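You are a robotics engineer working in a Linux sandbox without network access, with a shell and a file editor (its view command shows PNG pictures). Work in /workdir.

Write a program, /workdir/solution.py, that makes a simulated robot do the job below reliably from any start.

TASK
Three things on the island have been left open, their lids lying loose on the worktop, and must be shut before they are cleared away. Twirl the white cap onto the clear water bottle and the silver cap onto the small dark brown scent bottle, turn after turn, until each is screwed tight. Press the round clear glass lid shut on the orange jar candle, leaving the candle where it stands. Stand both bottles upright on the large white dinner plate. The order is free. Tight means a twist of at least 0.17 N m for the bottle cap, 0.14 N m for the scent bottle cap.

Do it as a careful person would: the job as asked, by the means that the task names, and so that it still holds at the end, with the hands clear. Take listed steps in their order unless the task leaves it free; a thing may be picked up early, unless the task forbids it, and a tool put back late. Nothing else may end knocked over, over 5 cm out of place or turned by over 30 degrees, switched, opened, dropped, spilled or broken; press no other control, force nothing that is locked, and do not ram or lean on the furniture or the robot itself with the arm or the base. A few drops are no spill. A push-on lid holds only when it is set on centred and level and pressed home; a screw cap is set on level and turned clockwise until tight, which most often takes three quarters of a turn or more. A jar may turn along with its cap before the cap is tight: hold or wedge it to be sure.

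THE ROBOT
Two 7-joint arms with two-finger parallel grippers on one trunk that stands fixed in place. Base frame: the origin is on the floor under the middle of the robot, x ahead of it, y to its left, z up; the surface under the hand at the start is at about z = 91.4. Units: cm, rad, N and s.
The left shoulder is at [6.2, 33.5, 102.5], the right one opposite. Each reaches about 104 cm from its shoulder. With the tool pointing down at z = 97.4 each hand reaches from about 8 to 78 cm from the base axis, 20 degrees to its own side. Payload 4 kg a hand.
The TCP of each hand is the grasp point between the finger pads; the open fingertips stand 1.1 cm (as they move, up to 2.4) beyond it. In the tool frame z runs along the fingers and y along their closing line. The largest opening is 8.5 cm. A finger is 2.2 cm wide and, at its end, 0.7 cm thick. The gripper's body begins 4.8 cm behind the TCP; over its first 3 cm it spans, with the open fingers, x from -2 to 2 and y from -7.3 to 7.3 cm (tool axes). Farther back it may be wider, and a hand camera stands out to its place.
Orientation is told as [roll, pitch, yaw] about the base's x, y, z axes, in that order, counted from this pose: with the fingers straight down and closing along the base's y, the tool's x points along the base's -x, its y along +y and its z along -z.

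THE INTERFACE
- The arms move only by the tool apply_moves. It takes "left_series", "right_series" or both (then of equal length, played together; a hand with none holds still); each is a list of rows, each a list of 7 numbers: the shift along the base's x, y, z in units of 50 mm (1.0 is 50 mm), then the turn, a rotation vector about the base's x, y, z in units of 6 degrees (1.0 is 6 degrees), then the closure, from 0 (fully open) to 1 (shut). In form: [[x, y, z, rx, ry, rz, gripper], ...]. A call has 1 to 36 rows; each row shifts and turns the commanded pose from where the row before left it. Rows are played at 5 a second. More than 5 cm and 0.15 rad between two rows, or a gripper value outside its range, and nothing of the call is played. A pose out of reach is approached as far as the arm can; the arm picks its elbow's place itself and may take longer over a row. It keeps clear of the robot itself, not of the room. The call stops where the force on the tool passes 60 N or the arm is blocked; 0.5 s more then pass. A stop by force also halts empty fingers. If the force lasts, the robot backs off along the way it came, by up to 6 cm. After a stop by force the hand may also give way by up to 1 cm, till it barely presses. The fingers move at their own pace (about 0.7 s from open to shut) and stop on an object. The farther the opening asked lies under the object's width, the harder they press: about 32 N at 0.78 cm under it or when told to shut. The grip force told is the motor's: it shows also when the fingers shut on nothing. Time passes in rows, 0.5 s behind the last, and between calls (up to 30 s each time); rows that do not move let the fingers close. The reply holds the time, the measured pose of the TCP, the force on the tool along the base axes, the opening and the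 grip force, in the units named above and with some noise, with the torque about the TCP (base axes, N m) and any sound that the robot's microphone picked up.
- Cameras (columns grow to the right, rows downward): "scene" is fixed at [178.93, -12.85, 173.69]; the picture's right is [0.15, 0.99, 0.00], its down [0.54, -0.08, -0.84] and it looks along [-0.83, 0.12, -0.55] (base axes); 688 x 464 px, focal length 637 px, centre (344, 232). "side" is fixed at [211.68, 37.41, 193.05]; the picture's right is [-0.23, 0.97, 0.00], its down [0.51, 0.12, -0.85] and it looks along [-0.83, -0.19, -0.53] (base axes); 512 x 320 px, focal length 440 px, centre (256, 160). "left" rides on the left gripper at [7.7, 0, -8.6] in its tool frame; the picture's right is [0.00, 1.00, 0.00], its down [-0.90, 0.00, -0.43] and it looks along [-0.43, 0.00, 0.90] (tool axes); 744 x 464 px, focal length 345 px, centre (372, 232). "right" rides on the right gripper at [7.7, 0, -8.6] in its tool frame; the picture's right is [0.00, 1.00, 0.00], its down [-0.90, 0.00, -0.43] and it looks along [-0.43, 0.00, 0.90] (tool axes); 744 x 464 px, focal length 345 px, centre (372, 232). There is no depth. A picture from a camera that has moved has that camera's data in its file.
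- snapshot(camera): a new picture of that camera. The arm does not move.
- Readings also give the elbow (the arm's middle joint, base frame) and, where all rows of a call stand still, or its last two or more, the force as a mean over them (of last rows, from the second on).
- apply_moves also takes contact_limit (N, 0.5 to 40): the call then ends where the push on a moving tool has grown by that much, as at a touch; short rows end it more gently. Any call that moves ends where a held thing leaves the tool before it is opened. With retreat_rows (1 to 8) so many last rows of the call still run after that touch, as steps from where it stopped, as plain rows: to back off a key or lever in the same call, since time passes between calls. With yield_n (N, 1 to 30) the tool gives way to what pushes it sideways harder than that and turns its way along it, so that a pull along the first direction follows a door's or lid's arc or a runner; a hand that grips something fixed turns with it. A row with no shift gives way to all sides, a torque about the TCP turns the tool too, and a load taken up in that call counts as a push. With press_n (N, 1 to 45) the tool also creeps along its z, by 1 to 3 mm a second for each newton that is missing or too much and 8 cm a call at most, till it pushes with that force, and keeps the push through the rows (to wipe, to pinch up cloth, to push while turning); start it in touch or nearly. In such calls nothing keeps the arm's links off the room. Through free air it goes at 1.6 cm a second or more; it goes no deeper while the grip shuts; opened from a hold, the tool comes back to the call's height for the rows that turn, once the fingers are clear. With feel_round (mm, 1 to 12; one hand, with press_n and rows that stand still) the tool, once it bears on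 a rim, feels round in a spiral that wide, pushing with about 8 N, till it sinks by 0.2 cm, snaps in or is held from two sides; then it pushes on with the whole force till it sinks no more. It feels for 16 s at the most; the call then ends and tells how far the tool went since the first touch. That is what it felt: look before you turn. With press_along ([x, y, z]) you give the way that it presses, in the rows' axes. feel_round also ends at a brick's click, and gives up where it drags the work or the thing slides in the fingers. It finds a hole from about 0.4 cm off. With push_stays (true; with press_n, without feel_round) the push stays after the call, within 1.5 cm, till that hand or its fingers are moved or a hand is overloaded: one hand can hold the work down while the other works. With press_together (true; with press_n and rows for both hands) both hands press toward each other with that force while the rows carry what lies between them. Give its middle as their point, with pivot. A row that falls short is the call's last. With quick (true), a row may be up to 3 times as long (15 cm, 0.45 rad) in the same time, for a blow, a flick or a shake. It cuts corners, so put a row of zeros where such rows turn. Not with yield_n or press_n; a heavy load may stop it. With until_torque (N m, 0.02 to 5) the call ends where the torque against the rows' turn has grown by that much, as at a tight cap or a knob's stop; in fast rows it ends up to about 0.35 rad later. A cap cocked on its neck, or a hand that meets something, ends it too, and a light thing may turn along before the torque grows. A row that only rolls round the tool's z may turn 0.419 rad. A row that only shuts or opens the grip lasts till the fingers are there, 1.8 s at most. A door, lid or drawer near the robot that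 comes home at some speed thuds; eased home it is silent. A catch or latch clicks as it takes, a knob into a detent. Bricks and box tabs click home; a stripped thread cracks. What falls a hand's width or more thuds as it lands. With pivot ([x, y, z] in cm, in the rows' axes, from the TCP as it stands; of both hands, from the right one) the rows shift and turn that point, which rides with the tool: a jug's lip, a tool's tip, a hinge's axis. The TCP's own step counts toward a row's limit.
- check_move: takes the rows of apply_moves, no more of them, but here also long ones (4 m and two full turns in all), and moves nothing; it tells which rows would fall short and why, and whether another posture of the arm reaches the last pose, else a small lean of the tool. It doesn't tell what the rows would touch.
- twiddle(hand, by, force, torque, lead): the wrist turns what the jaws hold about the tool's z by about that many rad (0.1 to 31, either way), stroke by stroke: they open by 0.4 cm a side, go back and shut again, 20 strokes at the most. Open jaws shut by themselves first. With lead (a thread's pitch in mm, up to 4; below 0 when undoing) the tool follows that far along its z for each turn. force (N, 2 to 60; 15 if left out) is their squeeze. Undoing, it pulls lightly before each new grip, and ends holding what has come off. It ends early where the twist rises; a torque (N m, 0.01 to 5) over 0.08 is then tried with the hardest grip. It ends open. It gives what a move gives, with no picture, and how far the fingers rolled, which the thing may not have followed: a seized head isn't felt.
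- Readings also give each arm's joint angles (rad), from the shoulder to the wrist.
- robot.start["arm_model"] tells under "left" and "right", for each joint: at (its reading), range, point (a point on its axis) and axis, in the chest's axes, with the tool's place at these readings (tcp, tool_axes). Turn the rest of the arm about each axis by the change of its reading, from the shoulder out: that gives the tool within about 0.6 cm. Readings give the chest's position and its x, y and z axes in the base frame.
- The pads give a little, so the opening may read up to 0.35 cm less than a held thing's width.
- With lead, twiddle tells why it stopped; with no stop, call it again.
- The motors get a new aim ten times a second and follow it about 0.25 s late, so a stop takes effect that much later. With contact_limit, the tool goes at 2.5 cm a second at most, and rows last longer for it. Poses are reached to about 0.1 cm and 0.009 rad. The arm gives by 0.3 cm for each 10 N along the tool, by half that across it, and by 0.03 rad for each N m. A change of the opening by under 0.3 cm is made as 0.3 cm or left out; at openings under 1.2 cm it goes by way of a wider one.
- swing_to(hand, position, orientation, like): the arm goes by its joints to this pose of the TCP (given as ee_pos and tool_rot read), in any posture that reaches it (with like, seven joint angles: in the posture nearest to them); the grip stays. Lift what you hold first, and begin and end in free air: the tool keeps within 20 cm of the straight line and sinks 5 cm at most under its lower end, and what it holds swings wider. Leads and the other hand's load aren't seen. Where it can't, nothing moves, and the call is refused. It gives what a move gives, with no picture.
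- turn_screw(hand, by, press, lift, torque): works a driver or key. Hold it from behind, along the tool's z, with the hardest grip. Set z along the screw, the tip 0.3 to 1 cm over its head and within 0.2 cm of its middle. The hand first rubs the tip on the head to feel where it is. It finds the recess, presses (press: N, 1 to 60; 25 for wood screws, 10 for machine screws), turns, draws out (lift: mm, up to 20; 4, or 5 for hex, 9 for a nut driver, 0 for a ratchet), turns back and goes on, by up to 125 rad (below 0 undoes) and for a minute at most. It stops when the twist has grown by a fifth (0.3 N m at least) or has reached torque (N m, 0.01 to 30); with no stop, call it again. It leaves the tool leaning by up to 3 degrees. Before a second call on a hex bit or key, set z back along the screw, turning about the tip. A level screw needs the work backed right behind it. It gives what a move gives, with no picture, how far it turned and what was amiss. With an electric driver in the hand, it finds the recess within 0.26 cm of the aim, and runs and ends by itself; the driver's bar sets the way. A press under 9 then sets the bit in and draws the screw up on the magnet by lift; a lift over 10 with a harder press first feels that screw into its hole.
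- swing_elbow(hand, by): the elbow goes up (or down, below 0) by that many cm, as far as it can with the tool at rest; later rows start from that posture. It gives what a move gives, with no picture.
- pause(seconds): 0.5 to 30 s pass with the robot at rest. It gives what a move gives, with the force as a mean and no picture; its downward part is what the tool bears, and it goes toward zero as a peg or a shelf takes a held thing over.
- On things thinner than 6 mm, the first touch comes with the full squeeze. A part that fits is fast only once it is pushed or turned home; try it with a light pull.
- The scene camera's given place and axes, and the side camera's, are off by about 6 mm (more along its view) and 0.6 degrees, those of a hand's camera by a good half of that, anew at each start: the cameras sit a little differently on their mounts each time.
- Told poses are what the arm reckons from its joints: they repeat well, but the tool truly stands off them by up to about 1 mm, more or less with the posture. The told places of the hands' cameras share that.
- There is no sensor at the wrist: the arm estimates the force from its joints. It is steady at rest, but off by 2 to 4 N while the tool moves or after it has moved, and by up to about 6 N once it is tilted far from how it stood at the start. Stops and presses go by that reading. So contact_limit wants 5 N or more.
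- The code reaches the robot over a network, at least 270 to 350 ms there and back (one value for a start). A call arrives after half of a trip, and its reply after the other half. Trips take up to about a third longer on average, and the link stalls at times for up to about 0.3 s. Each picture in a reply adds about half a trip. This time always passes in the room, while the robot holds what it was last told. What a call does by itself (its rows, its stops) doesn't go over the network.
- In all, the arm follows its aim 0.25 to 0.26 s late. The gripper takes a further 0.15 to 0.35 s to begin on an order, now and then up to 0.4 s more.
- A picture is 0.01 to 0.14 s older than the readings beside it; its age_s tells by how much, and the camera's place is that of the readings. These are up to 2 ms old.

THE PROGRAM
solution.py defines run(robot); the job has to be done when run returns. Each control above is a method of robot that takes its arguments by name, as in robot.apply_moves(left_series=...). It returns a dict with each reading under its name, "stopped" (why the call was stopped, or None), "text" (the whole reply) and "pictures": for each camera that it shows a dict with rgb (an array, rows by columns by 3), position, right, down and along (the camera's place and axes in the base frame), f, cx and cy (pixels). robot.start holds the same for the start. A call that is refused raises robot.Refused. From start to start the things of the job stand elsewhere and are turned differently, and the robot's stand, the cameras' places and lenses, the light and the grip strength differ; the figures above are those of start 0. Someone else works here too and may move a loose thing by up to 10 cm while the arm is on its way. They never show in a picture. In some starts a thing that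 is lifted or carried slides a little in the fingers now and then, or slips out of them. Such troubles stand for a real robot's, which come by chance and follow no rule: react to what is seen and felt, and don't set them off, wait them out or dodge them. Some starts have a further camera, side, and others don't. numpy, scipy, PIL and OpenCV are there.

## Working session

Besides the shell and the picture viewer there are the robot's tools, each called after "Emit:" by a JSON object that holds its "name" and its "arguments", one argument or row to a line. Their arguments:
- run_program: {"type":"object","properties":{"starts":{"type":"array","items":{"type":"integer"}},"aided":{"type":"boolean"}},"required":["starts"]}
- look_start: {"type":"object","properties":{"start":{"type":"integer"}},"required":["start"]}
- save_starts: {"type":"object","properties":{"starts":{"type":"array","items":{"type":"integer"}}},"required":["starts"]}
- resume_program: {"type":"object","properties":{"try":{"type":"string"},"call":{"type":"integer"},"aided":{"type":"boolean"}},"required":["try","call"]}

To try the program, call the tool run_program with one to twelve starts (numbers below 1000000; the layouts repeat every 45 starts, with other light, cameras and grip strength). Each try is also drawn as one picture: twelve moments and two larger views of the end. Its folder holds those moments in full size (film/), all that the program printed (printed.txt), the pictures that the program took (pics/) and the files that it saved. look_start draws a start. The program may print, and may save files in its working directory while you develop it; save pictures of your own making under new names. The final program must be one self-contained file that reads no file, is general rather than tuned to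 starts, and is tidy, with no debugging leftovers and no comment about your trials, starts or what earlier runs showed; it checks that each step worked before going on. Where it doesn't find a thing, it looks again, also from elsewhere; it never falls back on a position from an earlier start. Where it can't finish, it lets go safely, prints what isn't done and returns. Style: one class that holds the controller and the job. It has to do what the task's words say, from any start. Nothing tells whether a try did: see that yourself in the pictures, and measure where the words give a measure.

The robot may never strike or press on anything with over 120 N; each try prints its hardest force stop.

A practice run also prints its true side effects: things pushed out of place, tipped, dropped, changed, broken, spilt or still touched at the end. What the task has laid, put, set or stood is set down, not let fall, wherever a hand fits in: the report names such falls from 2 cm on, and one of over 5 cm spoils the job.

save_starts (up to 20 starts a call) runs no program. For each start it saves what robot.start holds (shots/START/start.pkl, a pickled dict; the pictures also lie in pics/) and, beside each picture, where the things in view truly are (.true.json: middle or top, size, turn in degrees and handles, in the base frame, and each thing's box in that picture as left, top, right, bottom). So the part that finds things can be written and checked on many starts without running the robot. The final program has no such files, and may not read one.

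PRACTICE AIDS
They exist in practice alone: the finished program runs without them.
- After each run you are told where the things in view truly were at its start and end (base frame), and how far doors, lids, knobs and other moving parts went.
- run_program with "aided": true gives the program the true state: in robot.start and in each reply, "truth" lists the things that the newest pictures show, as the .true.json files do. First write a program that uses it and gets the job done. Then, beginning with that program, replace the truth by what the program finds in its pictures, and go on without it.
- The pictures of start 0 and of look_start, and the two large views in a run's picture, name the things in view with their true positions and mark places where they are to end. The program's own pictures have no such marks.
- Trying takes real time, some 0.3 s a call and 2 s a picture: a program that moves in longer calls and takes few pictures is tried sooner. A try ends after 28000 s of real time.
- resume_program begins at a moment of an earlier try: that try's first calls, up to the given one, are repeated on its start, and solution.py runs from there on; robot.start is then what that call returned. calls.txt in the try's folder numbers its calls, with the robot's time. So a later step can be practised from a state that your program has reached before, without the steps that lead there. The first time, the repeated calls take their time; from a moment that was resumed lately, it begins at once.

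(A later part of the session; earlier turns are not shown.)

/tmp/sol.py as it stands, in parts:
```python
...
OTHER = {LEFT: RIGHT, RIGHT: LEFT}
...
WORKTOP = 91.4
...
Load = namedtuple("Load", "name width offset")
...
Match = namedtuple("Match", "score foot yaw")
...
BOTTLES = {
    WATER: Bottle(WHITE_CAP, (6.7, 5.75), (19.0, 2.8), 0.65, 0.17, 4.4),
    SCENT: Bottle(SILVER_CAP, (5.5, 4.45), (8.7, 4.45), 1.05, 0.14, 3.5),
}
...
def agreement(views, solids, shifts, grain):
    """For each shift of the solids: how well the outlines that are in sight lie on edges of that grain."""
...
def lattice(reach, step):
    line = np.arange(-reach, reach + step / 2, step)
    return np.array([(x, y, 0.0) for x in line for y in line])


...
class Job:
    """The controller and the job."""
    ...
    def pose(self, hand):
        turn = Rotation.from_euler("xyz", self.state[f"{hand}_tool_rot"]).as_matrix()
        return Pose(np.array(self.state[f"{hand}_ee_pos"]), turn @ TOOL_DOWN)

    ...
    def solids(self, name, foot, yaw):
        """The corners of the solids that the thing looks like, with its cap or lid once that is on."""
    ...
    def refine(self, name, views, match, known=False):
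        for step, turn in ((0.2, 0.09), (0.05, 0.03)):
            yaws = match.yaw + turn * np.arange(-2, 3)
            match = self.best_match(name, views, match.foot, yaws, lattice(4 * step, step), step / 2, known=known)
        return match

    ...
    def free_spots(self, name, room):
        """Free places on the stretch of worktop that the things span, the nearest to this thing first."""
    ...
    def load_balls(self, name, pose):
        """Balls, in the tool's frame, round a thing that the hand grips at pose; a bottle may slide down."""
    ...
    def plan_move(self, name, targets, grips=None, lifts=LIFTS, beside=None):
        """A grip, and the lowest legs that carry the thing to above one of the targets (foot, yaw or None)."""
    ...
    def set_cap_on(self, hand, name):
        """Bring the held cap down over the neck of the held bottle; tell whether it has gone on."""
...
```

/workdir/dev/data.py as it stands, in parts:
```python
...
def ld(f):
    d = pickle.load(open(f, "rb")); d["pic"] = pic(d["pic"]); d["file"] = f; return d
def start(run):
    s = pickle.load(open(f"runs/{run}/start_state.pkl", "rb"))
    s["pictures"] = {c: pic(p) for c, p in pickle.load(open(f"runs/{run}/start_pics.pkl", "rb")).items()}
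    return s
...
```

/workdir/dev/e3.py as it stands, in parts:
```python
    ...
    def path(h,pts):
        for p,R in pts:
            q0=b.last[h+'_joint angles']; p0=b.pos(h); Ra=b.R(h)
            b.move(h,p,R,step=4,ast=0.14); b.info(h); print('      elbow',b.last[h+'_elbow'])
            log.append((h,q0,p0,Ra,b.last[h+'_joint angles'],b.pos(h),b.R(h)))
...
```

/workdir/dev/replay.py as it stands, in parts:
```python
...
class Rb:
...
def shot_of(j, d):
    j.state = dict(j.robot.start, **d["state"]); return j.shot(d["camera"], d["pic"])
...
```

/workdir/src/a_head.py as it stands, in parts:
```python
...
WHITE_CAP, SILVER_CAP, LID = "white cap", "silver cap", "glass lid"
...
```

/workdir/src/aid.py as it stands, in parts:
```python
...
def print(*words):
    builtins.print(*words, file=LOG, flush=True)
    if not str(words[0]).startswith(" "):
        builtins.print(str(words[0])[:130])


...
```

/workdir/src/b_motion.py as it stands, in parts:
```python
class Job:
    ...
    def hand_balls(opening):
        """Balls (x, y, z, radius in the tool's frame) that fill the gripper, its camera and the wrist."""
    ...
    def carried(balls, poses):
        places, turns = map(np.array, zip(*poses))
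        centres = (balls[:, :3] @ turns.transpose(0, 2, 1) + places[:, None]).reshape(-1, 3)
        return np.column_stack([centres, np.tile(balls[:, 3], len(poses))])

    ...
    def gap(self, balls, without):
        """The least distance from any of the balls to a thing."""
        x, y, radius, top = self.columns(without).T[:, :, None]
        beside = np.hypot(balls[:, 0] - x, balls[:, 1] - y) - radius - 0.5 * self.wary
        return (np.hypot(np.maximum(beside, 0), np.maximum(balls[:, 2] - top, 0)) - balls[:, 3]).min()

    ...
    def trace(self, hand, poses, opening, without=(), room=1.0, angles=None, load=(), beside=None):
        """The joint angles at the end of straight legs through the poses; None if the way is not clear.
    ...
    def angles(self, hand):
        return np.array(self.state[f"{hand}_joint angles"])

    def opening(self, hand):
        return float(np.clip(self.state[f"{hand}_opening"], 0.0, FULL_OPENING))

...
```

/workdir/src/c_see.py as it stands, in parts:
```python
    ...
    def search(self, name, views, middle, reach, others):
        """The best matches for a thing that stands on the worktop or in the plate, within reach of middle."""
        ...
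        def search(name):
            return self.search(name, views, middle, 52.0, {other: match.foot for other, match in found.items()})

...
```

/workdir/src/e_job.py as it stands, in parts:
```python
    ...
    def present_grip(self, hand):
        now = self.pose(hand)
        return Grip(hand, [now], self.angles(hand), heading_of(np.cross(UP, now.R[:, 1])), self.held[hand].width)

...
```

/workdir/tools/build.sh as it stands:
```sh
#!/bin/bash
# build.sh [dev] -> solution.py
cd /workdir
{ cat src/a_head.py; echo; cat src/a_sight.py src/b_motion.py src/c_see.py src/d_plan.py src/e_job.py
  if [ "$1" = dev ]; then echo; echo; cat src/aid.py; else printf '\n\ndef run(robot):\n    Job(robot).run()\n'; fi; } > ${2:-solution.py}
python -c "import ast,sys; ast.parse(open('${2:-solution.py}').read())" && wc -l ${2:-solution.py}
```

```bash
cd /workdir; cat dev/data.py; tools/build.sh "" /tmp/sol.py; cat > dev/neck.py <<'E'
import sys, glob; sys.path.insert(0, "dev"); sys.path.insert(0, "/tmp")
from replay import *
import pickle
def load(f):
    d = pickle.load(open(f, "rb")); d["pic"]["rgb"] = cv2.imdecode(d["pic"]["rgb"], 1); return d
def fit(view, solids, reach=0.5, grain=0.025):
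    best = np.zeros(3)
    for r, s in ((reach, 0.05), (0.06, 0.02)):
        sh = best + lattice(r, s); sc = agreement([view], solids, sh, grain); best = sh[sc.argmax()]
    return best, sc.max()
out = []
for f in sorted(glob.glob("runs/0*/s_*set_cap_on.pkl")):
    d = load(f); run = f.split("/")[1]
    if "mount" not in d: continue
    j = Job(Rb(start(run))); j.mount, j.place, j.yaw, j.shut = d["mount"], d["place"], d["yaw"], d["shut"]
    hand = d["camera"]; j.held = {h: l and Load(*l) for h, l in d["held"].items()}
    name, cap = j.held[OTHER[hand]].name, j.held[hand].name
    if name not in d["truth"] or cap not in d["truth"]: continue
    view = j.view(shot_of(j, d)); now = j.pose(hand)
    tb, tc = d["truth"][name], d["truth"][cap]
    if tb["tilt"] > 0: continue
    true = (np.array(tb["centre"]) - tc["centre"]) * [1, 1, 0]
    capfoot = now.p + now.R @ j.held[hand].offset
    body = j.refine(name, [view], Match(0, j.place[name], j.yaw)).foot; body[2] = WORKTOP
    ring, sr = fit(view, j.solids(name, body, j.yaw)[-1:], 0.35)
    cs, sc = fit(view, j.solids(cap, capfoot, 0), 0.4)
    ct, st = fit(view, j.solids(cap, capfoot, 0)[-1:], 0.4)
    e = lambda v: ((v * [1, 1, 0] - true) @ now.R)[:2]
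    r = [e(body - capfoot), e(body - capfoot - cs), e(body + ring - capfoot), e(body + ring - capfoot - cs), e(body + ring - capfoot - ct)]
    out.append((name, r))
    print(f[5:26], name[0], *(x.round(2) for x in r), "ring %.2f cap %.2f %.2f" % (sr, sc, st), "capz %.2f" % (capfoot[2] - tc["foot_top_z"][0]))
for n in BOTTLES:
    a = np.array([r for m, r in out if m == n]); print(n, len(a)); print("mean", a.mean(0).round(2).tolist()); print("std", a.std(0).round(2).tolist())
E
OMP_NUM_THREADS=1 python dev/neck.py 2>&1 | tail -110
```

```text
import sys, glob, pickle, cv2, numpy as np
def pic(p):
    p = dict(p); p["rgb"] = cv2.imdecode(p["rgb"], 1); return p
def ld(f):
    d = pickle.load(open(f, "rb")); d["pic"] = pic(d["pic"]); d["file"] = f; return d
def start(run):
    s = pickle.load(open(f"runs/{run}/start_state.pkl", "rb"))
    s["pictures"] = {c: pic(p) for c, p in pickle.load(open(f"runs/{run}/start_pics.pkl", "rb")).items()}
    return s
def shots(run, pat="*"):
    return [ld(f) for f in sorted(glob.glob(f"runs/{run}/s_*{pat}*.pkl"))]
RUNS = sorted(p.split("/")[1] for p in glob.glob("runs/*/start_pics.pkl"))
1357 /tmp/sol.py
014_start2/s_089_left s [-0.1  -0.06] [-0.02 -0.15] [-0.04 -0.04] [ 0.03 -0.14] [ 0.02 -0.2 ] ring 0.41 cap 0.40 0.42 capz -0.00
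014_start3/s_043_righ w [-0.1   0.18] [-0.24  0.08] [-0.05  0.12] [-0.19  0.01] [-0.19  0.07] ring 0.33 cap 0.30 0.33 capz 0.30
014_start3/s_098_left s [ 0.04 -0.21] [ 0.12 -0.14] [ 0.07 -0.23] [ 0.15 -0.15] [ 0.15 -0.12] ring 0.37 cap 0.46 0.49 capz -0.09
014_start4/s_029_righ w [ 0.1  -0.01] [0.09 0.05] [ 0.4  -0.02] [0.39 0.03] [0.39 0.03] ring 0.31 cap 0.38 0.37 capz 0.03
014_start4/s_070_left s [-0.15 -0.06] [-0.02  0.02] [-0.08 -0.04] [0.05 0.03] [0.03 0.01] ring 0.40 cap 0.48 0.46 capz -0.03
014_start5/s_081_left s [ 0.06 -0.08] [ 0.16 -0.06] [0.05 0.08] [0.16 0.1 ] [0.16 0.1 ] ring 0.27 cap 0.43 0.41 capz -0.06
014_start7/s_028_righ w [-0.11  0.  ] [-0.17  0.07] [-0.11 -0.03] [-0.17  0.04] [-0.17  0.12] ring 0.30 cap 0.36 0.40 capz 0.08
014_start7/s_032_righ w [ 0.19 -0.2 ] [ 0.64 -0.06] [ 0.01 -0.03] [0.47 0.11] [0.47 0.12] ring 0.30 cap 0.29 0.34 capz -0.64
014_start7/s_109_left s [ 0.1  -0.05] [ 0.13 -0.17] [0.11 0.  ] [ 0.13 -0.12] [ 0.13 -0.12] ring 0.38 cap 0.43 0.44 capz -0.04
014_start8/s_046_left s [-0.09 -0.23] [-0.05 -0.11] [ 0.09 -0.13] [ 0.12 -0.01] [ 0.13 -0.01] ring 0.41 cap 0.39 0.38 capz -0.03
014_start8/s_134_righ w [-0.01 -0.01] [0.44 0.15] [ 0.04 -0.16] [0.5  0.01] [0.5  0.01] ring 0.36 cap 0.29 0.36 capz -0.44
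014_start8/s_138_righ w [-0.07  0.12] [-0.28  0.21] [-0.03 -0.03] [-0.24  0.06] [-0.26  0.04] ring 0.34 cap 0.11 0.22 capz -0.80
014_start8/s_142_righ w [ 0.09 -0.09] [-0.16  0.21] [ 0.07 -0.2 ] [-0.17  0.11] [-0.18 -0.09] ring 0.29 cap 0.11 0.23 capz -0.86
014_start8/s_146_righ w [-0.04  0.08] [-0.17  0.18] [-0.01 -0.1 ] [-0.15 -0.  ] [-0.13 -0.03] ring 0.31 cap 0.16 0.26 capz -0.98
015_start11/s_044_rig s [-0.04 -0.05] [ 0.06 -0.13] [-0.04 -0.01] [ 0.06 -0.09] [ 0.06 -0.09] ring 0.35 cap 0.40 0.45 capz 0.02
015_start12/s_044_rig w [-0.16  0.21] [0.02 0.11] [-0.14  0.26] [0.03 0.16] [0.03 0.16] ring 0.26 cap 0.43 0.44 capz -0.09
015_start12/s_082_lef s [0.19 0.1 ] [ 0.1  -0.07] [0.19 0.14] [ 0.1  -0.02] [ 0.09 -0.04] ring 0.42 cap 0.47 0.48 capz 0.02
015_start13/s_044_rig w [0.26 0.06] [0.25 0.11] [-0.06  0.1 ] [-0.07  0.15] [-0.11  0.21] ring 0.31 cap 0.35 0.32 capz 0.07
015_start13/s_097_rig s [-0.05 -0.01] [-0.09  0.06] [0.03 0.  ] [-0.    0.07] [-0.1   0.04] ring 0.44 cap 0.38 0.44 capz -0.04
015_start15/s_028_rig w [0.03 0.07] [ 0.03 -0.03] [0.06 0.1 ] [ 0.05 -0.  ] [ 0.05 -0.  ] ring 0.33 cap 0.42 0.42 capz 0.04
015_start15/s_080_rig s [0.27 0.05] [ 0.06 -0.04] [0.29 0.06] [ 0.08 -0.03] [-0.07 -0.16] ring 0.46 cap 0.41 0.44 capz -0.01
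015_start16/s_028_rig w [-0.08 -0.04] [ 0.02 -0.04] [0.05 0.04] [0.15 0.04] [0.15 0.04] ring 0.23 cap 0.40 0.40 capz 0.06
015_start16/s_064_rig s [-0.01  0.02] [0.11 0.09] [-0.16  0.11] [-0.04  0.17] [-0.04  0.17] ring 0.37 cap 0.40 0.44 capz -0.01
015_start17/s_028_rig w [-0.07  0.02] [ 0.03 -0.04] [-0.1   0.03] [ 0.01 -0.03] [-0.   -0.05] ring 0.38 cap 0.36 0.35 capz -0.04
015_start17/s_082_lef s [-0.05  0.15] [0.   0.03] [-0.03  0.1 ] [ 0.01 -0.02] [-0.   -0.03] ring 0.26 cap 0.41 0.42 capz -0.01
015_start19/s_045_rig w [-0.14 -0.03] [ 0.01 -0.02] [-0.12  0.04] [0.02 0.05] [0.01 0.07] ring 0.30 cap 0.27 0.28 capz -0.06
015_start19/s_099_lef s [-0.01  0.07] [0.09 0.23] [0.01 0.02] [0.11 0.18] [0.1  0.19] ring 0.33 cap 0.44 0.45 capz -0.05
015_start21/s_043_rig w [0.14 0.1 ] [ 0.24 -0.05] [0.05 0.2 ] [0.15 0.05] [0.15 0.02] ring 0.29 cap 0.36 0.39 capz -0.04
015_start21/s_097_lef s [-0.04  0.15] [-0.05  0.09] [-0.05  0.08] [-0.06  0.03] [-0.03  0.1 ] ring 0.44 cap 0.50 0.50 capz 0.02
015_start23/s_027_rig w [-0.01  0.15] [0.12 0.11] [0.01 0.14] [0.14 0.09] [0.15 0.09] ring 0.36 cap 0.44 0.40 capz 0.07
015_start23/s_141_lef s [-0.17 -0.07] [-0.08  0.08] [-0.05  0.09] [0.04 0.24] [0.04 0.21] ring 0.36 cap 0.47 0.49 capz 0.02
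015_start24/s_029_rig w [-0.05 -0.02] [ 0.   -0.14] [0.26 0.05] [ 0.31 -0.07] [ 0.31 -0.04] ring 0.37 cap 0.30 0.31 capz 0.02
015_start24/s_085_lef s [-0.02  0.26] [0.03 0.12] [0.02 0.22] [0.07 0.09] [0.07 0.09] ring 0.41 cap 0.50 0.50 capz -0.00
015_start25/s_028_rig w [-0.15 -0.  ] [-0.04 -0.14] [-0.1   0.08] [ 0.01 -0.06] [-0.01 -0.06] ring 0.27 cap 0.32 0.33 capz -0.03
015_start25/s_083_rig s [0.12 0.16] [0.09 0.02] [0.16 0.1 ] [ 0.13 -0.04] [ 0.13 -0.04] ring 0.43 cap 0.39 0.45 capz 0.07
015_start8/s_046_left s [-0.12 -0.14] [-0.08 -0.06] [-0.05 -0.15] [-0.01 -0.07] [-0.03 -0.01] ring 0.43 cap 0.39 0.37 capz 0.03
015_start8/s_111_righ w [ 0.17 -0.01] [0.21 0.07] [ 0.09 -0.07] [0.14 0.  ] [0.14 0.  ] ring 0.28 cap 0.40 0.39 capz 0.06
016_start26/s_085_lef s [ 0.   -0.23] [-0.   -0.04] [ 0.05 -0.25] [ 0.04 -0.06] [ 0.04 -0.06] ring 0.49 cap 0.50 0.53 capz -0.04
016_start27/s_043_rig w [-0.07  0.05] [-0.02 -0.02] [-0.02  0.06] [ 0.02 -0.01] [ 0.01 -0.01] ring 0.28 cap 0.34 0.34 capz 0.00
016_start27/s_099_lef s [-0.11  0.2 ] [-0.1   0.13] [-0.03  0.18] [-0.02  0.11] [-0.03  0.09] ring 0.37 cap 0.51 0.52 capz -0.01
016_start28/s_046_rig w [-0.02 -0.06] [0.06 0.07] [-0.01 -0.11] [0.07 0.02] [0.08 0.02] ring 0.32 cap 0.29 0.28 capz 0.03
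016_start28/s_086_lef s [-0.09 -0.28] [ 0.08 -0.09] [-0.14 -0.29] [ 0.03 -0.1 ] [ 0.02 -0.09] ring 0.47 cap 0.45 0.44 capz -0.04
016_start29/s_045_rig w [ 0.11 -0.  ] [0.1  0.08] [ 0.12 -0.02] [0.11 0.07] [0.11 0.07] ring 0.29 cap 0.39 0.39 capz -0.05
016_start29/s_099_lef s [ 0.17 -0.04] [ 0.23 -0.09] [ 0.16 -0.07] [ 0.22 -0.12] [ 0.23 -0.12] ring 0.44 cap 0.46 0.50 capz -0.32
016_start30/s_028_rig w [-0.17 -0.12] [-0.07 -0.24] [-0.06  0.09] [ 0.03 -0.03] [ 0.04 -0.  ] ring 0.26 cap 0.32 0.27 capz 0.05
016_start30/s_082_lef s [-0.05  0.21] [0.03 0.06] [-0.06  0.13] [ 0.02 -0.02] [ 0.02 -0.01] ring 0.40 cap 0.45 0.47 capz 0.00
016_start31/s_045_rig w [ 0.29 -0.12] [ 0.29 -0.12] [ 0.11 -0.07] [ 0.11 -0.07] [ 0.12 -0.09] ring 0.25 cap 0.30 0.24 capz 0.03
016_start31/s_088_lef s [0.22 0.12] [ 0.11 -0.02] [0.21 0.13] [ 0.09 -0.01] [ 0.09 -0.01] ring 0.49 cap 0.51 0.51 capz 0.00
016_start32/s_046_rig w [0.15 0.01] [ 0.28 -0.02] [0.06 0.19] [0.18 0.16] [0.17 0.11] ring 0.23 cap 0.37 0.36 capz -0.06
016_start32/s_083_lef s [ 0.14 -0.21] [ 0.19 -0.15] [0.09 0.  ] [0.14 0.06] [0.17 0.17] ring 0.39 cap 0.46 0.47 capz -0.04
016_start33/s_080_rig s [ 0.17 -0.18] [ 0.15 -0.18] [-0.07 -0.18] [-0.08 -0.19] [-0.07 -0.18] ring 0.29 cap 0.25 0.27 capz 0.01
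016_start34/s_028_rig w [-0.15 -0.1 ] [0.02 0.03] [-0.14 -0.05] [0.03 0.08] [0.03 0.08] ring 0.21 cap 0.35 0.35 capz -0.01
016_start34/s_083_lef s [0.07 0.04] [0.12 0.1 ] [ 0.2  -0.09] [ 0.25 -0.03] [ 0.24 -0.03] ring 0.37 cap 0.53 0.52 capz -0.02
016_start37/s_027_rig w [-0.13  0.  ] [-0.08  0.11] [-0.07 -0.04] [-0.02  0.07] [-0.02  0.07] ring 0.30 cap 0.42 0.38 capz 0.04
016_start37/s_090_lef s [-0.32 -0.09] [-0.1  -0.03] [-0.27 -0.17] [-0.05 -0.11] [-0.07 -0.1 ] ring 0.39 cap 0.47 0.52 capz -0.02
016_start38/s_046_rig w [0.01 0.05] [ 0.14 -0.08] [-0.03  0.23] [0.11 0.1 ] [0.11 0.1 ] ring 0.31 cap 0.38 0.33 capz 0.00
016_start38/s_100_lef s [-0.19  0.13] [-0.27 -0.05] [0.1  0.22] [0.02 0.04] [0.02 0.04] ring 0.31 cap 0.45 0.48 capz -0.01
019_start30/s_032_rig w [-0.18  0.1 ] [-0.12 -0.04] [-0.18  0.22] [-0.13  0.08] [-0.12  0.06] ring 0.23 cap 0.32 0.27 capz -0.04
019_start30/s_088_lef s [0.03 0.27] [0.41 0.07] [0.03 0.27] [0.41 0.07] [ 0.4  -0.01] ring 0.40 cap 0.35 0.38 capz -0.33
019_start33/s_030_rig w [-0.13  0.11] [-0.05  0.07] [ 0.28 -0.02] [ 0.35 -0.06] [ 0.35 -0.06] ring 0.25 cap 0.36 0.33 capz -0.07
019_start33/s_081_rig s [-0.25  0.11] [-0.23  0.13] [ 0.05 -0.15] [ 0.06 -0.12] [ 0.03 -0.1 ] ring 0.32 cap 0.28 0.32 capz -0.07
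019_start40/s_047_rig w [-0.03  0.19] [0.03 0.11] [-0.06  0.11] [0.   0.03] [0.   0.03] ring 0.28 cap 0.39 0.36 capz 0.03
019_start40/s_101_rig s [-0.13  0.14] [0.02 0.13] [-0.16  0.14] [-0.01  0.14] [-0.01  0.19] ring 0.48 cap 0.37 0.39 capz -0.05
019_start43/s_047_rig w [-0.02  0.08] [0.   0.03] [-0.03  0.1 ] [-0.01  0.06] [-0.01  0.06] ring 0.30 cap 0.36 0.37 capz -0.04
019_start43/s_101_lef s [-0.15 -0.08] [ 0.   -0.17] [-0.09 -0.06] [ 0.06 -0.16] [ 0.06 -0.16] ring 0.40 cap 0.47 0.47 capz -0.02
019_start44/s_051_rig w [-0.05  0.14] [-0.06 -0.08] [0.32 0.25] [0.31 0.02] [0.29 0.01] ring 0.28 cap 0.46 0.47 capz 0.06
019_start44/s_089_lef s [-0.18  0.11] [-0.15 -0.03] [0.   0.23] [0.03 0.08] [0.03 0.11] ring 0.36 cap 0.40 0.40 capz 0.03
019_start60/s_028_rig w [0.   0.14] [-0.23  0.18] [-0.01  0.12] [-0.24  0.16] [-0.24  0.16] ring 0.30 cap 0.16 0.27 capz -0.73
019_start60/s_123_rig s [-0.13 -0.12] [ 0.02 -0.08] [-0.13 -0.12] [ 0.02 -0.08] [ 0.02 -0.08] ring 0.41 cap 0.43 0.43 capz 0.03
019_start61/s_062_rig s [0.07 0.08] [0.04 0.04] [-0.1   0.16] [-0.13  0.12] [-0.14  0.1 ] ring 0.42 cap 0.41 0.41 capz 0.00
019_start62/s_030_rig w [-0.09 -0.19] [-0.05 -0.1 ] [-0.1  -0.17] [-0.06 -0.08] [-0.08 -0.17] ring 0.29 cap 0.26 0.25 capz 0.07
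019_start62/s_086_lef s [-0.14 -0.23] [ 0.   -0.06] [ 0.09 -0.21] [ 0.23 -0.03] [ 0.23 -0.03] ring 0.31 cap 0.45 0.46 capz -0.08
019_start63/s_030_rig w [-0.14  0.21] [-0.03  0.14] [-0.14  0.12] [-0.04  0.05] [-0.04  0.05] ring 0.28 cap 0.33 0.31 capz -0.00
019_start63/s_068_lef s [0.01 0.07] [0.01 0.01] [-0.06  0.34] [-0.06  0.29] [-0.05  0.3 ] ring 0.37 cap 0.48 0.47 capz 0.00
019_start64/s_046_rig w [0.01 0.03] [0.03 0.03] [0.42 0.09] [0.44 0.1 ] [ 0.45 -0.05] ring 0.25 cap 0.19 0.18 capz 0.05
019_start64/s_103_lef s [0.   0.19] [0.04 0.12] [0.15 0.22] [0.18 0.15] [0.19 0.15] ring 0.44 cap 0.53 0.52 capz -0.04
019_start65/s_050_rig w [ 0.  -0.2] [ 0.26 -0.15] [-0.02 -0.08] [ 0.24 -0.03] [ 0.24 -0.06] ring 0.31 cap 0.39 0.43 capz -0.30
019_start65/s_088_lef s [ 0.11 -0.1 ] [ 0.11 -0.04] [ 0.1  -0.11] [ 0.1  -0.05] [ 0.09 -0.03] ring 0.45 cap 0.53 0.53 capz -0.03
020_start39/s_052_rig w [-0.03  0.15] [0.12 0.07] [-0.01  0.16] [0.14 0.08] [0.14 0.08] ring 0.34 cap 0.37 0.33 capz -0.11
020_start39/s_107_lef s [-0.08  0.25] [-0.01  0.09] [-0.05  0.27] [0.01 0.11] [0.02 0.13] ring 0.31 cap 0.40 0.39 capz 0.02
020_start66/s_059_rig w [-0.01  0.14] [0.03 0.13] [0.02 0.13] [0.06 0.11] [0.06 0.11] ring 0.24 cap 0.35 0.37 capz 0.03
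020_start66/s_136_lef s [ 0.15 -0.17] [0.22 0.07] [ 0.03 -0.29] [ 0.1  -0.05] [ 0.1  -0.05] ring 0.47 cap 0.52 0.52 capz -0.07
020_start67/s_087_lef s [-0.28  0.07] [-0.11  0.02] [-0.09  0.3 ] [0.09 0.25] [0.05 0.19] ring 0.40 cap 0.50 0.50 capz -0.11
020_start68/s_043_rig w [ 0.06 -0.  ] [0.02 0.03] [0.15 0.06] [0.11 0.1 ] [0.11 0.11] ring 0.29 cap 0.36 0.34 capz 0.00
020_start69/s_030_rig w [ 0.04 -0.15] [ 0.35 -0.1 ] [ 0.21 -0.15] [ 0.52 -0.1 ] [ 0.52 -0.1 ] ring 0.36 cap 0.26 0.31 capz -0.40
020_start69/s_121_lef s [ 0.26 -0.13] [ 0.19 -0.1 ] [0.3 0.1] [0.23 0.13] [0.24 0.08] ring 0.42 cap 0.51 0.53 capz -0.32
020_start70/s_084_rig s [-0.03 -0.19] [ 0.   -0.12] [ 0.02 -0.17] [ 0.06 -0.11] [ 0.07 -0.12] ring 0.37 cap 0.48 0.52 capz -0.04
020_start71/s_030_rig w [-0.18  0.12] [0.01 0.02] [0.21 0.11] [0.4  0.01] [ 0.38 -0.05] ring 0.24 cap 0.36 0.41 capz -0.05
020_start71/s_127_lef s [-0.05 -0.05] [ 0.21 -0.08] [-0.14 -0.12] [ 0.13 -0.15] [ 0.14 -0.17] ring 0.47 cap 0.51 0.51 capz -0.05
020_start71/s_135_lef s [-0.04  0.08] [-0.07 -0.07] [-0.04  0.08] [-0.07 -0.07] [-0.14  0.03] ring 0.44 cap 0.39 0.45 capz 0.31
020_start72/s_046_rig w [-0.12  0.23] [0.16 0.11] [-0.02  0.19] [0.25 0.06] [0.27 0.07] ring 0.32 cap 0.36 0.36 capz -0.24
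020_start72/s_052_rig w [0.02 0.19] [0.16 0.07] [0.04 0.17] [0.18 0.05] [0.17 0.03] ring 0.34 cap 0.37 0.36 capz -0.11
020_start72/s_108_lef s [-0.21 -0.02] [0.03 0.02] [-0.18 -0.02] [0.06 0.03] [0.06 0.04] ring 0.40 cap 0.49 0.50 capz 0.02
020_start73/s_134_lef s [-0.04 -0.11] [0.   0.03] [-0.04 -0.11] [0.   0.03] [-0.02 -0.  ] ring 0.39 cap 0.44 0.43 capz 0.04
020_start74/s_047_rig w [-0.02 -0.01] [0.08 0.01] [-0.03  0.01] [0.07 0.03] [0.08 0.05] ring 0.31 cap 0.38 0.35 capz 0.02
020_start74/s_116_lef s [-0.36 -0.04] [-0.37  0.12] [ 0.04 -0.14] [0.03 0.01] [0.01 0.02] ring 0.35 cap 0.45 0.45 capz -0.03
020_start75/s_031_rig w [-0.06 -0.  ] [0.25 0.01] [-0.04 -0.03] [ 0.26 -0.01] [-0.49 -0.02] ring 0.36 cap 0.27 0.28 capz -0.37
020_start75/s_087_lef s [0.18 0.2 ] [0.52 0.11] [0.09 0.08] [ 0.42 -0.02] [ 0.44 -0.02] ring 0.45 cap 0.43 0.48 capz -0.43
020_start76/s_113_rig w [0.01 0.28] [0.  0.2] [-0.06  0.19] [-0.06  0.1 ] [-0.06  0.11] ring 0.32 cap 0.33 0.28 capz 0.02
020_start76/s_122_rig w [0.03 0.23] [0.36 0.1 ] [0.01 0.15] [0.34 0.02] [-0.41  0.08] ring 0.30 cap 0.26 0.30 capz -0.46
020_start76/s_162_lef s [0.21 0.14] [0.17 0.02] [0.2  0.13] [0.15 0.  ] [0.16 0.04] ring 0.45 cap 0.46 0.45 capz 0.00
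021_start68/s_042_rig w [ 0.   -0.01] [-0.08 -0.  ] [ 0.03 -0.  ] [-0.05  0.  ] [-0.05  0.02] ring 0.30 cap 0.36 0.33 capz -0.01
021_start68/s_139_lef s [ 0.09 -0.01] [-0.  -0.1] [ 0.06 -0.02] [-0.04 -0.12] [-0.04 -0.12] ring 0.40 cap 0.47 0.46 capz 0.01
021_start70/s_029_rig w [-0.06 -0.2 ] [ 0.03 -0.12] [-0.17 -0.15] [-0.08 -0.06] [-0.08 -0.05] ring 0.33 cap 0.42 0.43 capz 0.07
water bottle 52
mean [[-0.01, 0.03], [0.07, 0.02], [0.03, 0.05], [0.1, 0.04], [0.07, 0.03]]
std [[0.12, 0.12], [0.18, 0.11], [0.14, 0.12], [0.19, 0.06], [0.21, 0.08]]
scent bottle 53
mean [[-0.02, 0.0], [0.04, -0.01], [0.02, 0.01], [0.07, 0.0], [0.06, 0.01]]
std [[0.15, 0.14], [0.15, 0.1], [0.12, 0.16], [0.11, 0.11], [0.12, 0.11]]
```

```bash
cd /workdir; for r in 021_start70 020_start67 020_start39 019_start62 019_start33 019_start65 020_start72; do echo == $r; grep -B1 "feel_round" runs/$r/log.txt | grep -v "^--" | cut -c1-60,150-330; done; sed -n 28,36p runs/021_start70/calls.txt | cut -c1-150
cat > solution.py <<'E'
import numpy as np
def run(robot):
    s = robot.start
    hand = min(("left", "right"), key=lambda h: s[h + "_opening"])
    c = 1 - (s[hand + "_opening"] - 1.0) / 8.53
    print(hand, s[hand + "_ee_pos"], s["clock"])
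    r = robot.apply_moves(**{hand + "_series": [[0] * 6 + [c]] * 3}, press_n=8, feel_round=7)
    print(r[hand + "_ee_pos"], r["clock"], [x for x in r["text"].split("\n") if not x.startswith(("left_", "right_", "chest", "clock", "left joints", "right joints"))])
    r = robot.snapshot(camera=hand)
    print([(t["name"], t["centre"], t["tilt"]) for t in r["truth"] if "bottle" in t["name"]])
E
```

```text
== 021_start70
  #32 t=88 set_cap_on/lower r {'contact_limit': 6.0} p=[52.11] stopped in row 6 (right hand): touch (6s)
  #33 t=105 cap_bottle/set_cap_on r {'press_n': 8, 'feel_rou 0.1, 1.6, -0.1] the right tool went since the first touch: [-0.06, 0.05, 0.02] (57s)
  #39 t=114 set_cap_on/lower r {'contact_limit': 6.0} p=[52.1] stopped in row 6 (right hand): touch (4s)
  #40 t=132 cap_bottle/set_cap_on r {'press_n': 8, 'feel_rou, 0.1, 1.6, -0.1] the right tool went since the first touch: [0.01, -0.1, -0.03] (41s)
  #46 t=140 set_cap_on/lower r {'contact_limit': 6.0} p=[52.0.1] stopped in row 7 (right hand): touch (5s)
  #47 t=150 cap_bottle/set_cap_on r {'press_n': 8, 'feel_rou.2, 0.1, 1.6, -0.0] the right tool went since the first touch: [-0.25, -0.29, -0.59]; stopped in row 3 (right hand): it sank and bears again, or is held from two sides; the commande
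  #57 t=235 set_cap_on/lower r {'contact_limit': 6.0} p=[52.1] stopped in row 6 (right hand): touch (5s)
  #58 t=252 cap_bottle/set_cap_on r {'press_n': 8, 'feel_rou 0.2, 1.6, -0.1] the right tool went since the first touch: [-0.03, -0.05, -0.01] (45s)
== 020_start67
  #33 t=92 set_cap_on/lower r {'contact_limit': 6.0} p=[36.2 stopped in row 6 (right hand): touch (14s)
  #34 t=110 cap_bottle/set_cap_on r {'press_n': 8, 'feel_rou0.2, 1.6, -0.2] the right tool went since the first touch: [-0.06, 0.04, -0.01] (131s)
== 020_start39
  #54 t=118 set_cap_on/lower r {'contact_limit': 6.0} p=[48. stopped in row 6 (right hand): touch (9s)
  #55 t=136 cap_bottle/set_cap_on r {'press_n': 8, 'feel_rou0.1, 1.6, -0.1] the right tool went since the first touch: [-0.04, 0.01, 0.0] (104s)
  #109 t=276 set_cap_on/lower l {'contact_limit': 6.0} p=[36] stopped in row 5 (left hand): touch (6s)
  #110 t=281 cap_bottle/set_cap_on l {'press_n': 8, 'feel_ro0.3, 1.5, -0.2] the left tool went since the first touch: [0.11, 0.12, -1.05]; stopped in row 3 (left hand): it sank and bears again, or is held from two sides; the commanded pose i
== 019_start62
  #32 t=94 set_cap_on/lower r {'contact_limit': 6.0} p=[41.5] stopped in row 6 (right hand): touch (4s)
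  #33 t=112 cap_bottle/set_cap_on r {'press_n': 8, 'feel_rou0.0, 1.5, -0.0] the right tool went since the first touch: [-0.03, -0.02, -0.01] (44s)
  #90 t=255 set_cap_on/lower l {'contact_limit': 6.0} p=[34.stopped in row 6 (left hand): touch (4s)
  #91 t=261 cap_bottle/set_cap_on l {'press_n': 8, 'feel_rou 0.0, 1.4, -0.0] the left tool went since the first touch: [-0.21, -0.08, -1.02]; stopped in row 3 (left hand): it sank and bears again, or is held from two sides; the commanded pos
== 019_start33
  #83 t=207 set_cap_on/lower r {'contact_limit': 6.0} p=[39.0] stopped in row 6 (right hand): touch (4s)
  #84 t=225 cap_bottle/set_cap_on r {'press_n': 8, 'feel_rou0.0, 1.3, 0.0] the right tool went since the first touch: [0.04, 0.05, -0.01] (41s)
== 019_start65
  #52 t=114 set_cap_on/lower r {'contact_limit': 6.0} p=[41. stopped in row 6 (right hand): touch (6s)
  #53 t=124 cap_bottle/set_cap_on r {'press_n': 8, 'feel_rou0.1, 1.6, -0.1] the right tool went since the first touch: [-0.15, -0.33, -0.6]; stopped in row 3 (right hand): it sank and bears again, or is held from two sides; the commanded pos
  #90 t=230 set_cap_on/lower l {'contact_limit': 6.0} p=[55.stopped in row 8 (left hand): touch (5s)
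  #91 t=249 cap_bottle/set_cap_on l {'press_n': 8, 'feel_rou.2, 1.7, -0.1] the left tool went since the first touch: [0.07, 0.13, 0.01] (48s)
== 020_start72
  #49 t=114 set_cap_on/lower r {'contact_limit': 6.0} p=[54.1] stopped in row 7 (right hand): touch (12s)
  #50 t=132 cap_bottle/set_cap_on r {'press_n': 8, 'feel_rou 0.1, 1.7, -0.1] the right tool went since the first touch: [-0.07, -0.04, -0.01] (107s)
  #57 t=142 set_cap_on/lower r {'contact_limit': 6.0} p=[54.1] stopped in row 7 (right hand): touch (10s)
  #58 t=147 cap_bottle/set_cap_on r {'press_n': 8, 'feel_rou 0.1, 1.7, -0.1] the right tool went since the first touch: [0.13, 0.12, -0.64]; stopped in row 3 (right hand): it sank and bears again, or is held from two sides; the commanded pos
  #110 t=299 set_cap_on/lower l {'contact_limit': 6.0} p=[54 stopped in row 6 (left hand): touch (10s)
  #111 t=318 cap_bottle/set_cap_on l {'press_n': 8, 'feel_ro0.3, 1.6, -0.2] the left tool went since the first touch: [0.03, 0.02, -0.1] (68s)
28 82.0 s apply_moves
29 82.3 s snapshot
30 84.6 s apply_moves
31 85.7 s apply_moves
32 87.7 s apply_moves
33 105.2 s apply_moves
34 106.6 s apply_moves
35 107.9 s apply_moves
36 109.3 s apply_moves
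```

Emit:
{"name": "resume_program", "arguments": {
  "try": "021_start70",
  "call": 32,
  "aided": true
}}

```text
start 70: the program ran to its end; ended at 106 s after 2 calls; force stops 0; side effects: water bottle is still touched; water bottle cap is still touched; picture: runs/022_start70/film.png
truly, at the start (base frame, cm): room scent bottle middle [33.6, 1.6, 97.6], turned 135.0 degrees; jar candle middle [39.1, -16.6, 97.1], turned 103.0 degrees; dinner plate middle [68.9, 10.4, 92.6], turned -4.0 degrees; water bottle middle [52.2, -28.2, 100.5], turned 175.0 degrees; scent bottle cap middle [32.6, 10.0, 92.2], turned -90.0 degrees; bottle cap middle [32.6, -30.0, 92.0], turned -90.0 degrees
truly, at the end (base frame, cm): room scent bottle middle [33.6, 1.6, 97.6], turned 135.0 degrees; jar candle middle [39.1, -16.6, 97.1], turned 103.0 degrees; dinner plate middle [68.9, 10.4, 92.6], turned -4.0 degrees; water bottle middle [51.9, -28.6, 100.6], turned 180.0 degrees; bottle cap middle [52.0, -28.7, 110.3], turned -92.0 degrees; candle lid middle [75.0, -30.0, 92.5], turned -90.0 degrees; scent bottle cap middle [32.6, 10.0, 92.2], turned -90.0 degrees
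truly, parts that move: spray button slides from 0 (shut) to 3 (open) mm: -0 at the start, -0 to -0 on the way, -0 at the end; spray head slides from 0 (shut) to 70 (open) mm: -0 at the start, -0 to -0 on the way, -0 at the end; right base unit door turns from 0 (shut) to 108 (open) degrees: 0 at the start, 0 to 0 on the way, 0 at the end
right [52.17, -28.13, 112.27] 87.7
[52.03, -28.75, 112.3] 105.2 ['the right tool went since the first touch: [-0.12, -0.64, 0.05]']
[('room scent bottle', [33.6, 1.6, 97.6], 0), ('water bottle', [51.9, -28.7, 100.6], 4), ('bottle cap', [52.0, -28.7, 110.3], 1), ('scent bottle cap', [32.6, 10.0, 92.2], 0)]
```

```bash
cd /workdir; cat > dev/tol.py <<'E'
import glob,re,sys,pickle,numpy as np
out=[]
for f in sorted(glob.glob('runs/0*/s_*set_cap_on.pkl')):
    if int(f[5:8])<15: continue
    d=pickle.load(open(f,'rb')); n=int(f.split('/')[-1][2:5]); hand=d['camera']
    other={'left':'right','right':'left'}[hand]
    name,cap=d['held'][other][0],d['held'][hand][0]
    if name not in d['truth'] or d['truth'][name]['tilt']>0: continue
    L=open(f.rsplit('/',1)[0]+'/log.txt').read().split('\n')
    i=next(i for i,l in enumerate(L) if 'set_cap_on/lower' in l and int(l.split()[0][1:])>n)
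    p=np.array(eval(re.search(r'p=(\[.*?\])',L[i-1]).group(1)))
    capxy=np.array(d['truth'][cap]['centre'])-d['state'][hand+'_ee_pos']+p
    e=(capxy-d['truth'][name]['centre'])[:2]
    res='direct' if 'feel_round' not in L[i+1] else 'feel'
    out.append((name[0],round(float(np.hypot(*e)),2),res,f[5:22]))
for o in sorted(out): print(*o)
E
python dev/tol.py | awk '{printf "%s %s %s | ", $1,$2,$3} END {print ""}'
```

```text
Traceback (most recent call last):
  File "/workdir/dev/tol.py", line 9, in <module>
    L=open(f.rsplit('/',1)[0]+'/log.txt').read().split('\n')
      ~~~~^^^^^^^^^^^^^^^^^^^^^^^^^^^^^^^
FileNotFoundError: [Errno 2] No such file or directory: 'runs/015_start11/log.txt'
```

```bash
cd /workdir; sed -i 's/<15: continue/<16: continue/' dev/tol.py; python dev/tol.py | awk '{printf "%s %s %s | ", $1,$2,$3} END {print ""}'
```

```text
s 0.06 direct | s 0.06 feel | s 0.08 direct | s 0.1 direct | s 0.1 direct | s 0.1 feel | s 0.11 direct | s 0.13 feel | s 0.14 direct | s 0.14 feel | s 0.14 feel | s 0.15 feel | s 0.16 direct | s 0.17 direct | s 0.18 direct | s 0.18 direct | s 0.19 direct | s 0.19 direct | s 0.19 direct | s 0.21 feel | s 0.22 feel | s 0.22 feel | s 0.22 feel | s 0.24 feel | s 0.25 feel | s 0.26 feel | s 0.27 feel | s 0.27 feel | s 0.27 feel | s 0.27 feel | s 0.27 feel | s 0.29 feel | s 0.3 direct | s 0.31 feel | s 0.41 feel | w 0.03 direct | w 0.03 direct | w 0.04 direct | w 0.04 direct | w 0.06 direct | w 0.06 direct | w 0.07 direct | w 0.08 direct | w 0.08 direct | w 0.11 direct | w 0.12 direct | w 0.13 feel | w 0.13 feel | w 0.14 feel | w 0.14 feel | w 0.14 feel | w 0.15 direct | w 0.16 direct | w 0.16 direct | w 0.17 feel | w 0.18 direct | w 0.19 feel | w 0.19 feel | w 0.2 direct | w 0.2 feel | w 0.21 feel | w 0.22 feel | w 0.25 feel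 | w 0.26 feel | w 0.27 feel | w 0.3 feel | w 0.31 feel | 
```

```bash
cd /workdir; cat > /tmp/dbg.py <<'E'
import sys; sys.path.insert(0, "dev"); sys.path.insert(0, "/tmp")
from replay import *
run="021_start70"; d=ld("runs/021_start70/s_054_right_set_cap_on.pkl"); first=start(run)
j=Job(Rb(first)); j.state=dict(first,**d["state"]); j.mount,j.place,j.yaw,j.shut=d["mount"],d["place"],d["yaw"],d["shut"]
j.held={h:l and Load(*l) for h,l in d["held"].items()}
places=ld("runs/021_start70/s_012_left_watch.pkl")["place"]
j.area = Delaunay([p[:2] for p in (*places.values(), first["left_ee_pos"], first["right_ee_pos"])])
hand,other="right","left"; name=WHITE_CAP
spots=[(f,None) for f in j.free_spots(name,3.0)]; print(len(spots),[s[0].round().tolist() for s in spots[:20]])
beside=j.body(other,j.angles(other),j.opening(other))
pc=j.plan_carry
def spy(*a):
    r=pc(*a); print("carry",a[2].p.round(1),a[3],bool(r)); return r
j.plan_carry=spy
print(j.plan_move(name,spots,[j.present_grip(hand)],beside=beside))
g=j.present_grip(hand); st=g.way[-1]
print(j.trace(hand,[st,st],g.width,j.place,0.0,g.angles,beside=beside), j.gap(j.carried(np.vstack([j.hand_balls(g.width),j.load_balls(name,st)]),[st]),(name,)))
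E
python /tmp/dbg.py | tail -30
```

```text
43 [[45.0, -26.0, 91.0], [53.0, -18.0, 91.0], [61.0, -26.0, 91.0], [57.0, -18.0, 91.0], [37.0, -26.0, 91.0], [61.0, -22.0, 91.0], [49.0, -14.0, 91.0], [53.0, -14.0, 91.0], [61.0, -18.0, 91.0], [65.0, -26.0, 91.0], [57.0, -14.0, 91.0], [65.0, -22.0, 91.0], [61.0, -14.0, 91.0], [49.0, -10.0, 91.0], [65.0, -18.0, 91.0], [53.0, -10.0, 91.0], [57.0, -10.0, 91.0], [69.0, -22.0, 91.0], [65.0, -14.0, 91.0], [61.0, -10.0, 91.0]]
carry [ 68.5 -22.1  94. ] 2.5 False
carry [ 64.5 -26.   94. ] 2.5 False
carry [ 68.5 -18.1  94. ] 2.5 False
carry [ 68.5 -14.1  94. ] 2.5 False
carry [ 68.5 -22.   94. ] 2.5 False
carry [ 68.5 -22.1  94. ] 2.5 False
carry [ 68.5 -18.   94. ] 2.5 False
carry [ 68.5 -18.1  94. ] 2.5 False
carry [ 68.5 -14.1  94. ] 2.5 False
carry [ 68.5 -22.   94. ] 2.5 False
carry [ 68.6 -22.1  94. ] 2.5 False
carry [40.6 -6.1 94. ] 2.5 True
(Grip(hand='right', way=[Pose(p=array([ 49.21, -28.48, 115.27]), R=array([[ 9.94639078e-01,  1.03407263e-01, -2.06814802e-04],
       [ 1.03407470e-01, -9.94637089e-01,  1.98927683e-03],
       [ 0.00000000e+00, -1.99999867e-03, -9.99998000e-01]]))], angles=array([-0.195,  0.328, -0.463,  1.154,  0.145,  1.689, -0.124]), heading=np.float64(0.10359265358979342), width=3.16), [Pose(p=array([ 49.21, -28.48, 115.27]), R=array([[ 9.94639078e-01,  1.03407263e-01, -2.06814802e-04],
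       [ 1.03407470e-01, -9.94637089e-01,  1.98927683e-03],
       [ 0.00000000e+00, -1.99999867e-03, -9.99998000e-01]])), Pose(p=array([ 44.89716252, -17.30105207, 115.27      ]), R=array([[ 7.66905089e-01,  6.41759251e-01, -1.28352021e-03],
       [ 6.41760535e-01, -7.66903556e-01,  1.53380916e-03],
       [-9.97246613e-20, -1.99999867e-03, -9.99998000e-01]])), Pose(p=array([ 40.58432503,  -6.12210414, 115.27      ]), R=array([[ 2.77129762e-01,  9.60830579e-01, -1.92166372e-03],
       [ 9.60832501e-01, -2.77129207e-01,  5.54259154e-04],
       [ 0.00000000e+00, -1.99999867e-03, -9.99998000e-01]]))], Pose(p=array([40.58432503, -6.12210414, 93.96058848]), R=array([[ 2.77129762e-01,  9.60830579e-01, -1.92166372e-03],
       [ 9.60832501e-01, -2.77129207e-01,  5.54259154e-04],
       [ 0.00000000e+00, -1.99999867e-03, -9.99998000e-01]])))
[-0.195  0.328 -0.463  1.154  0.145  1.689 -0.124] 3.069395165657596
```

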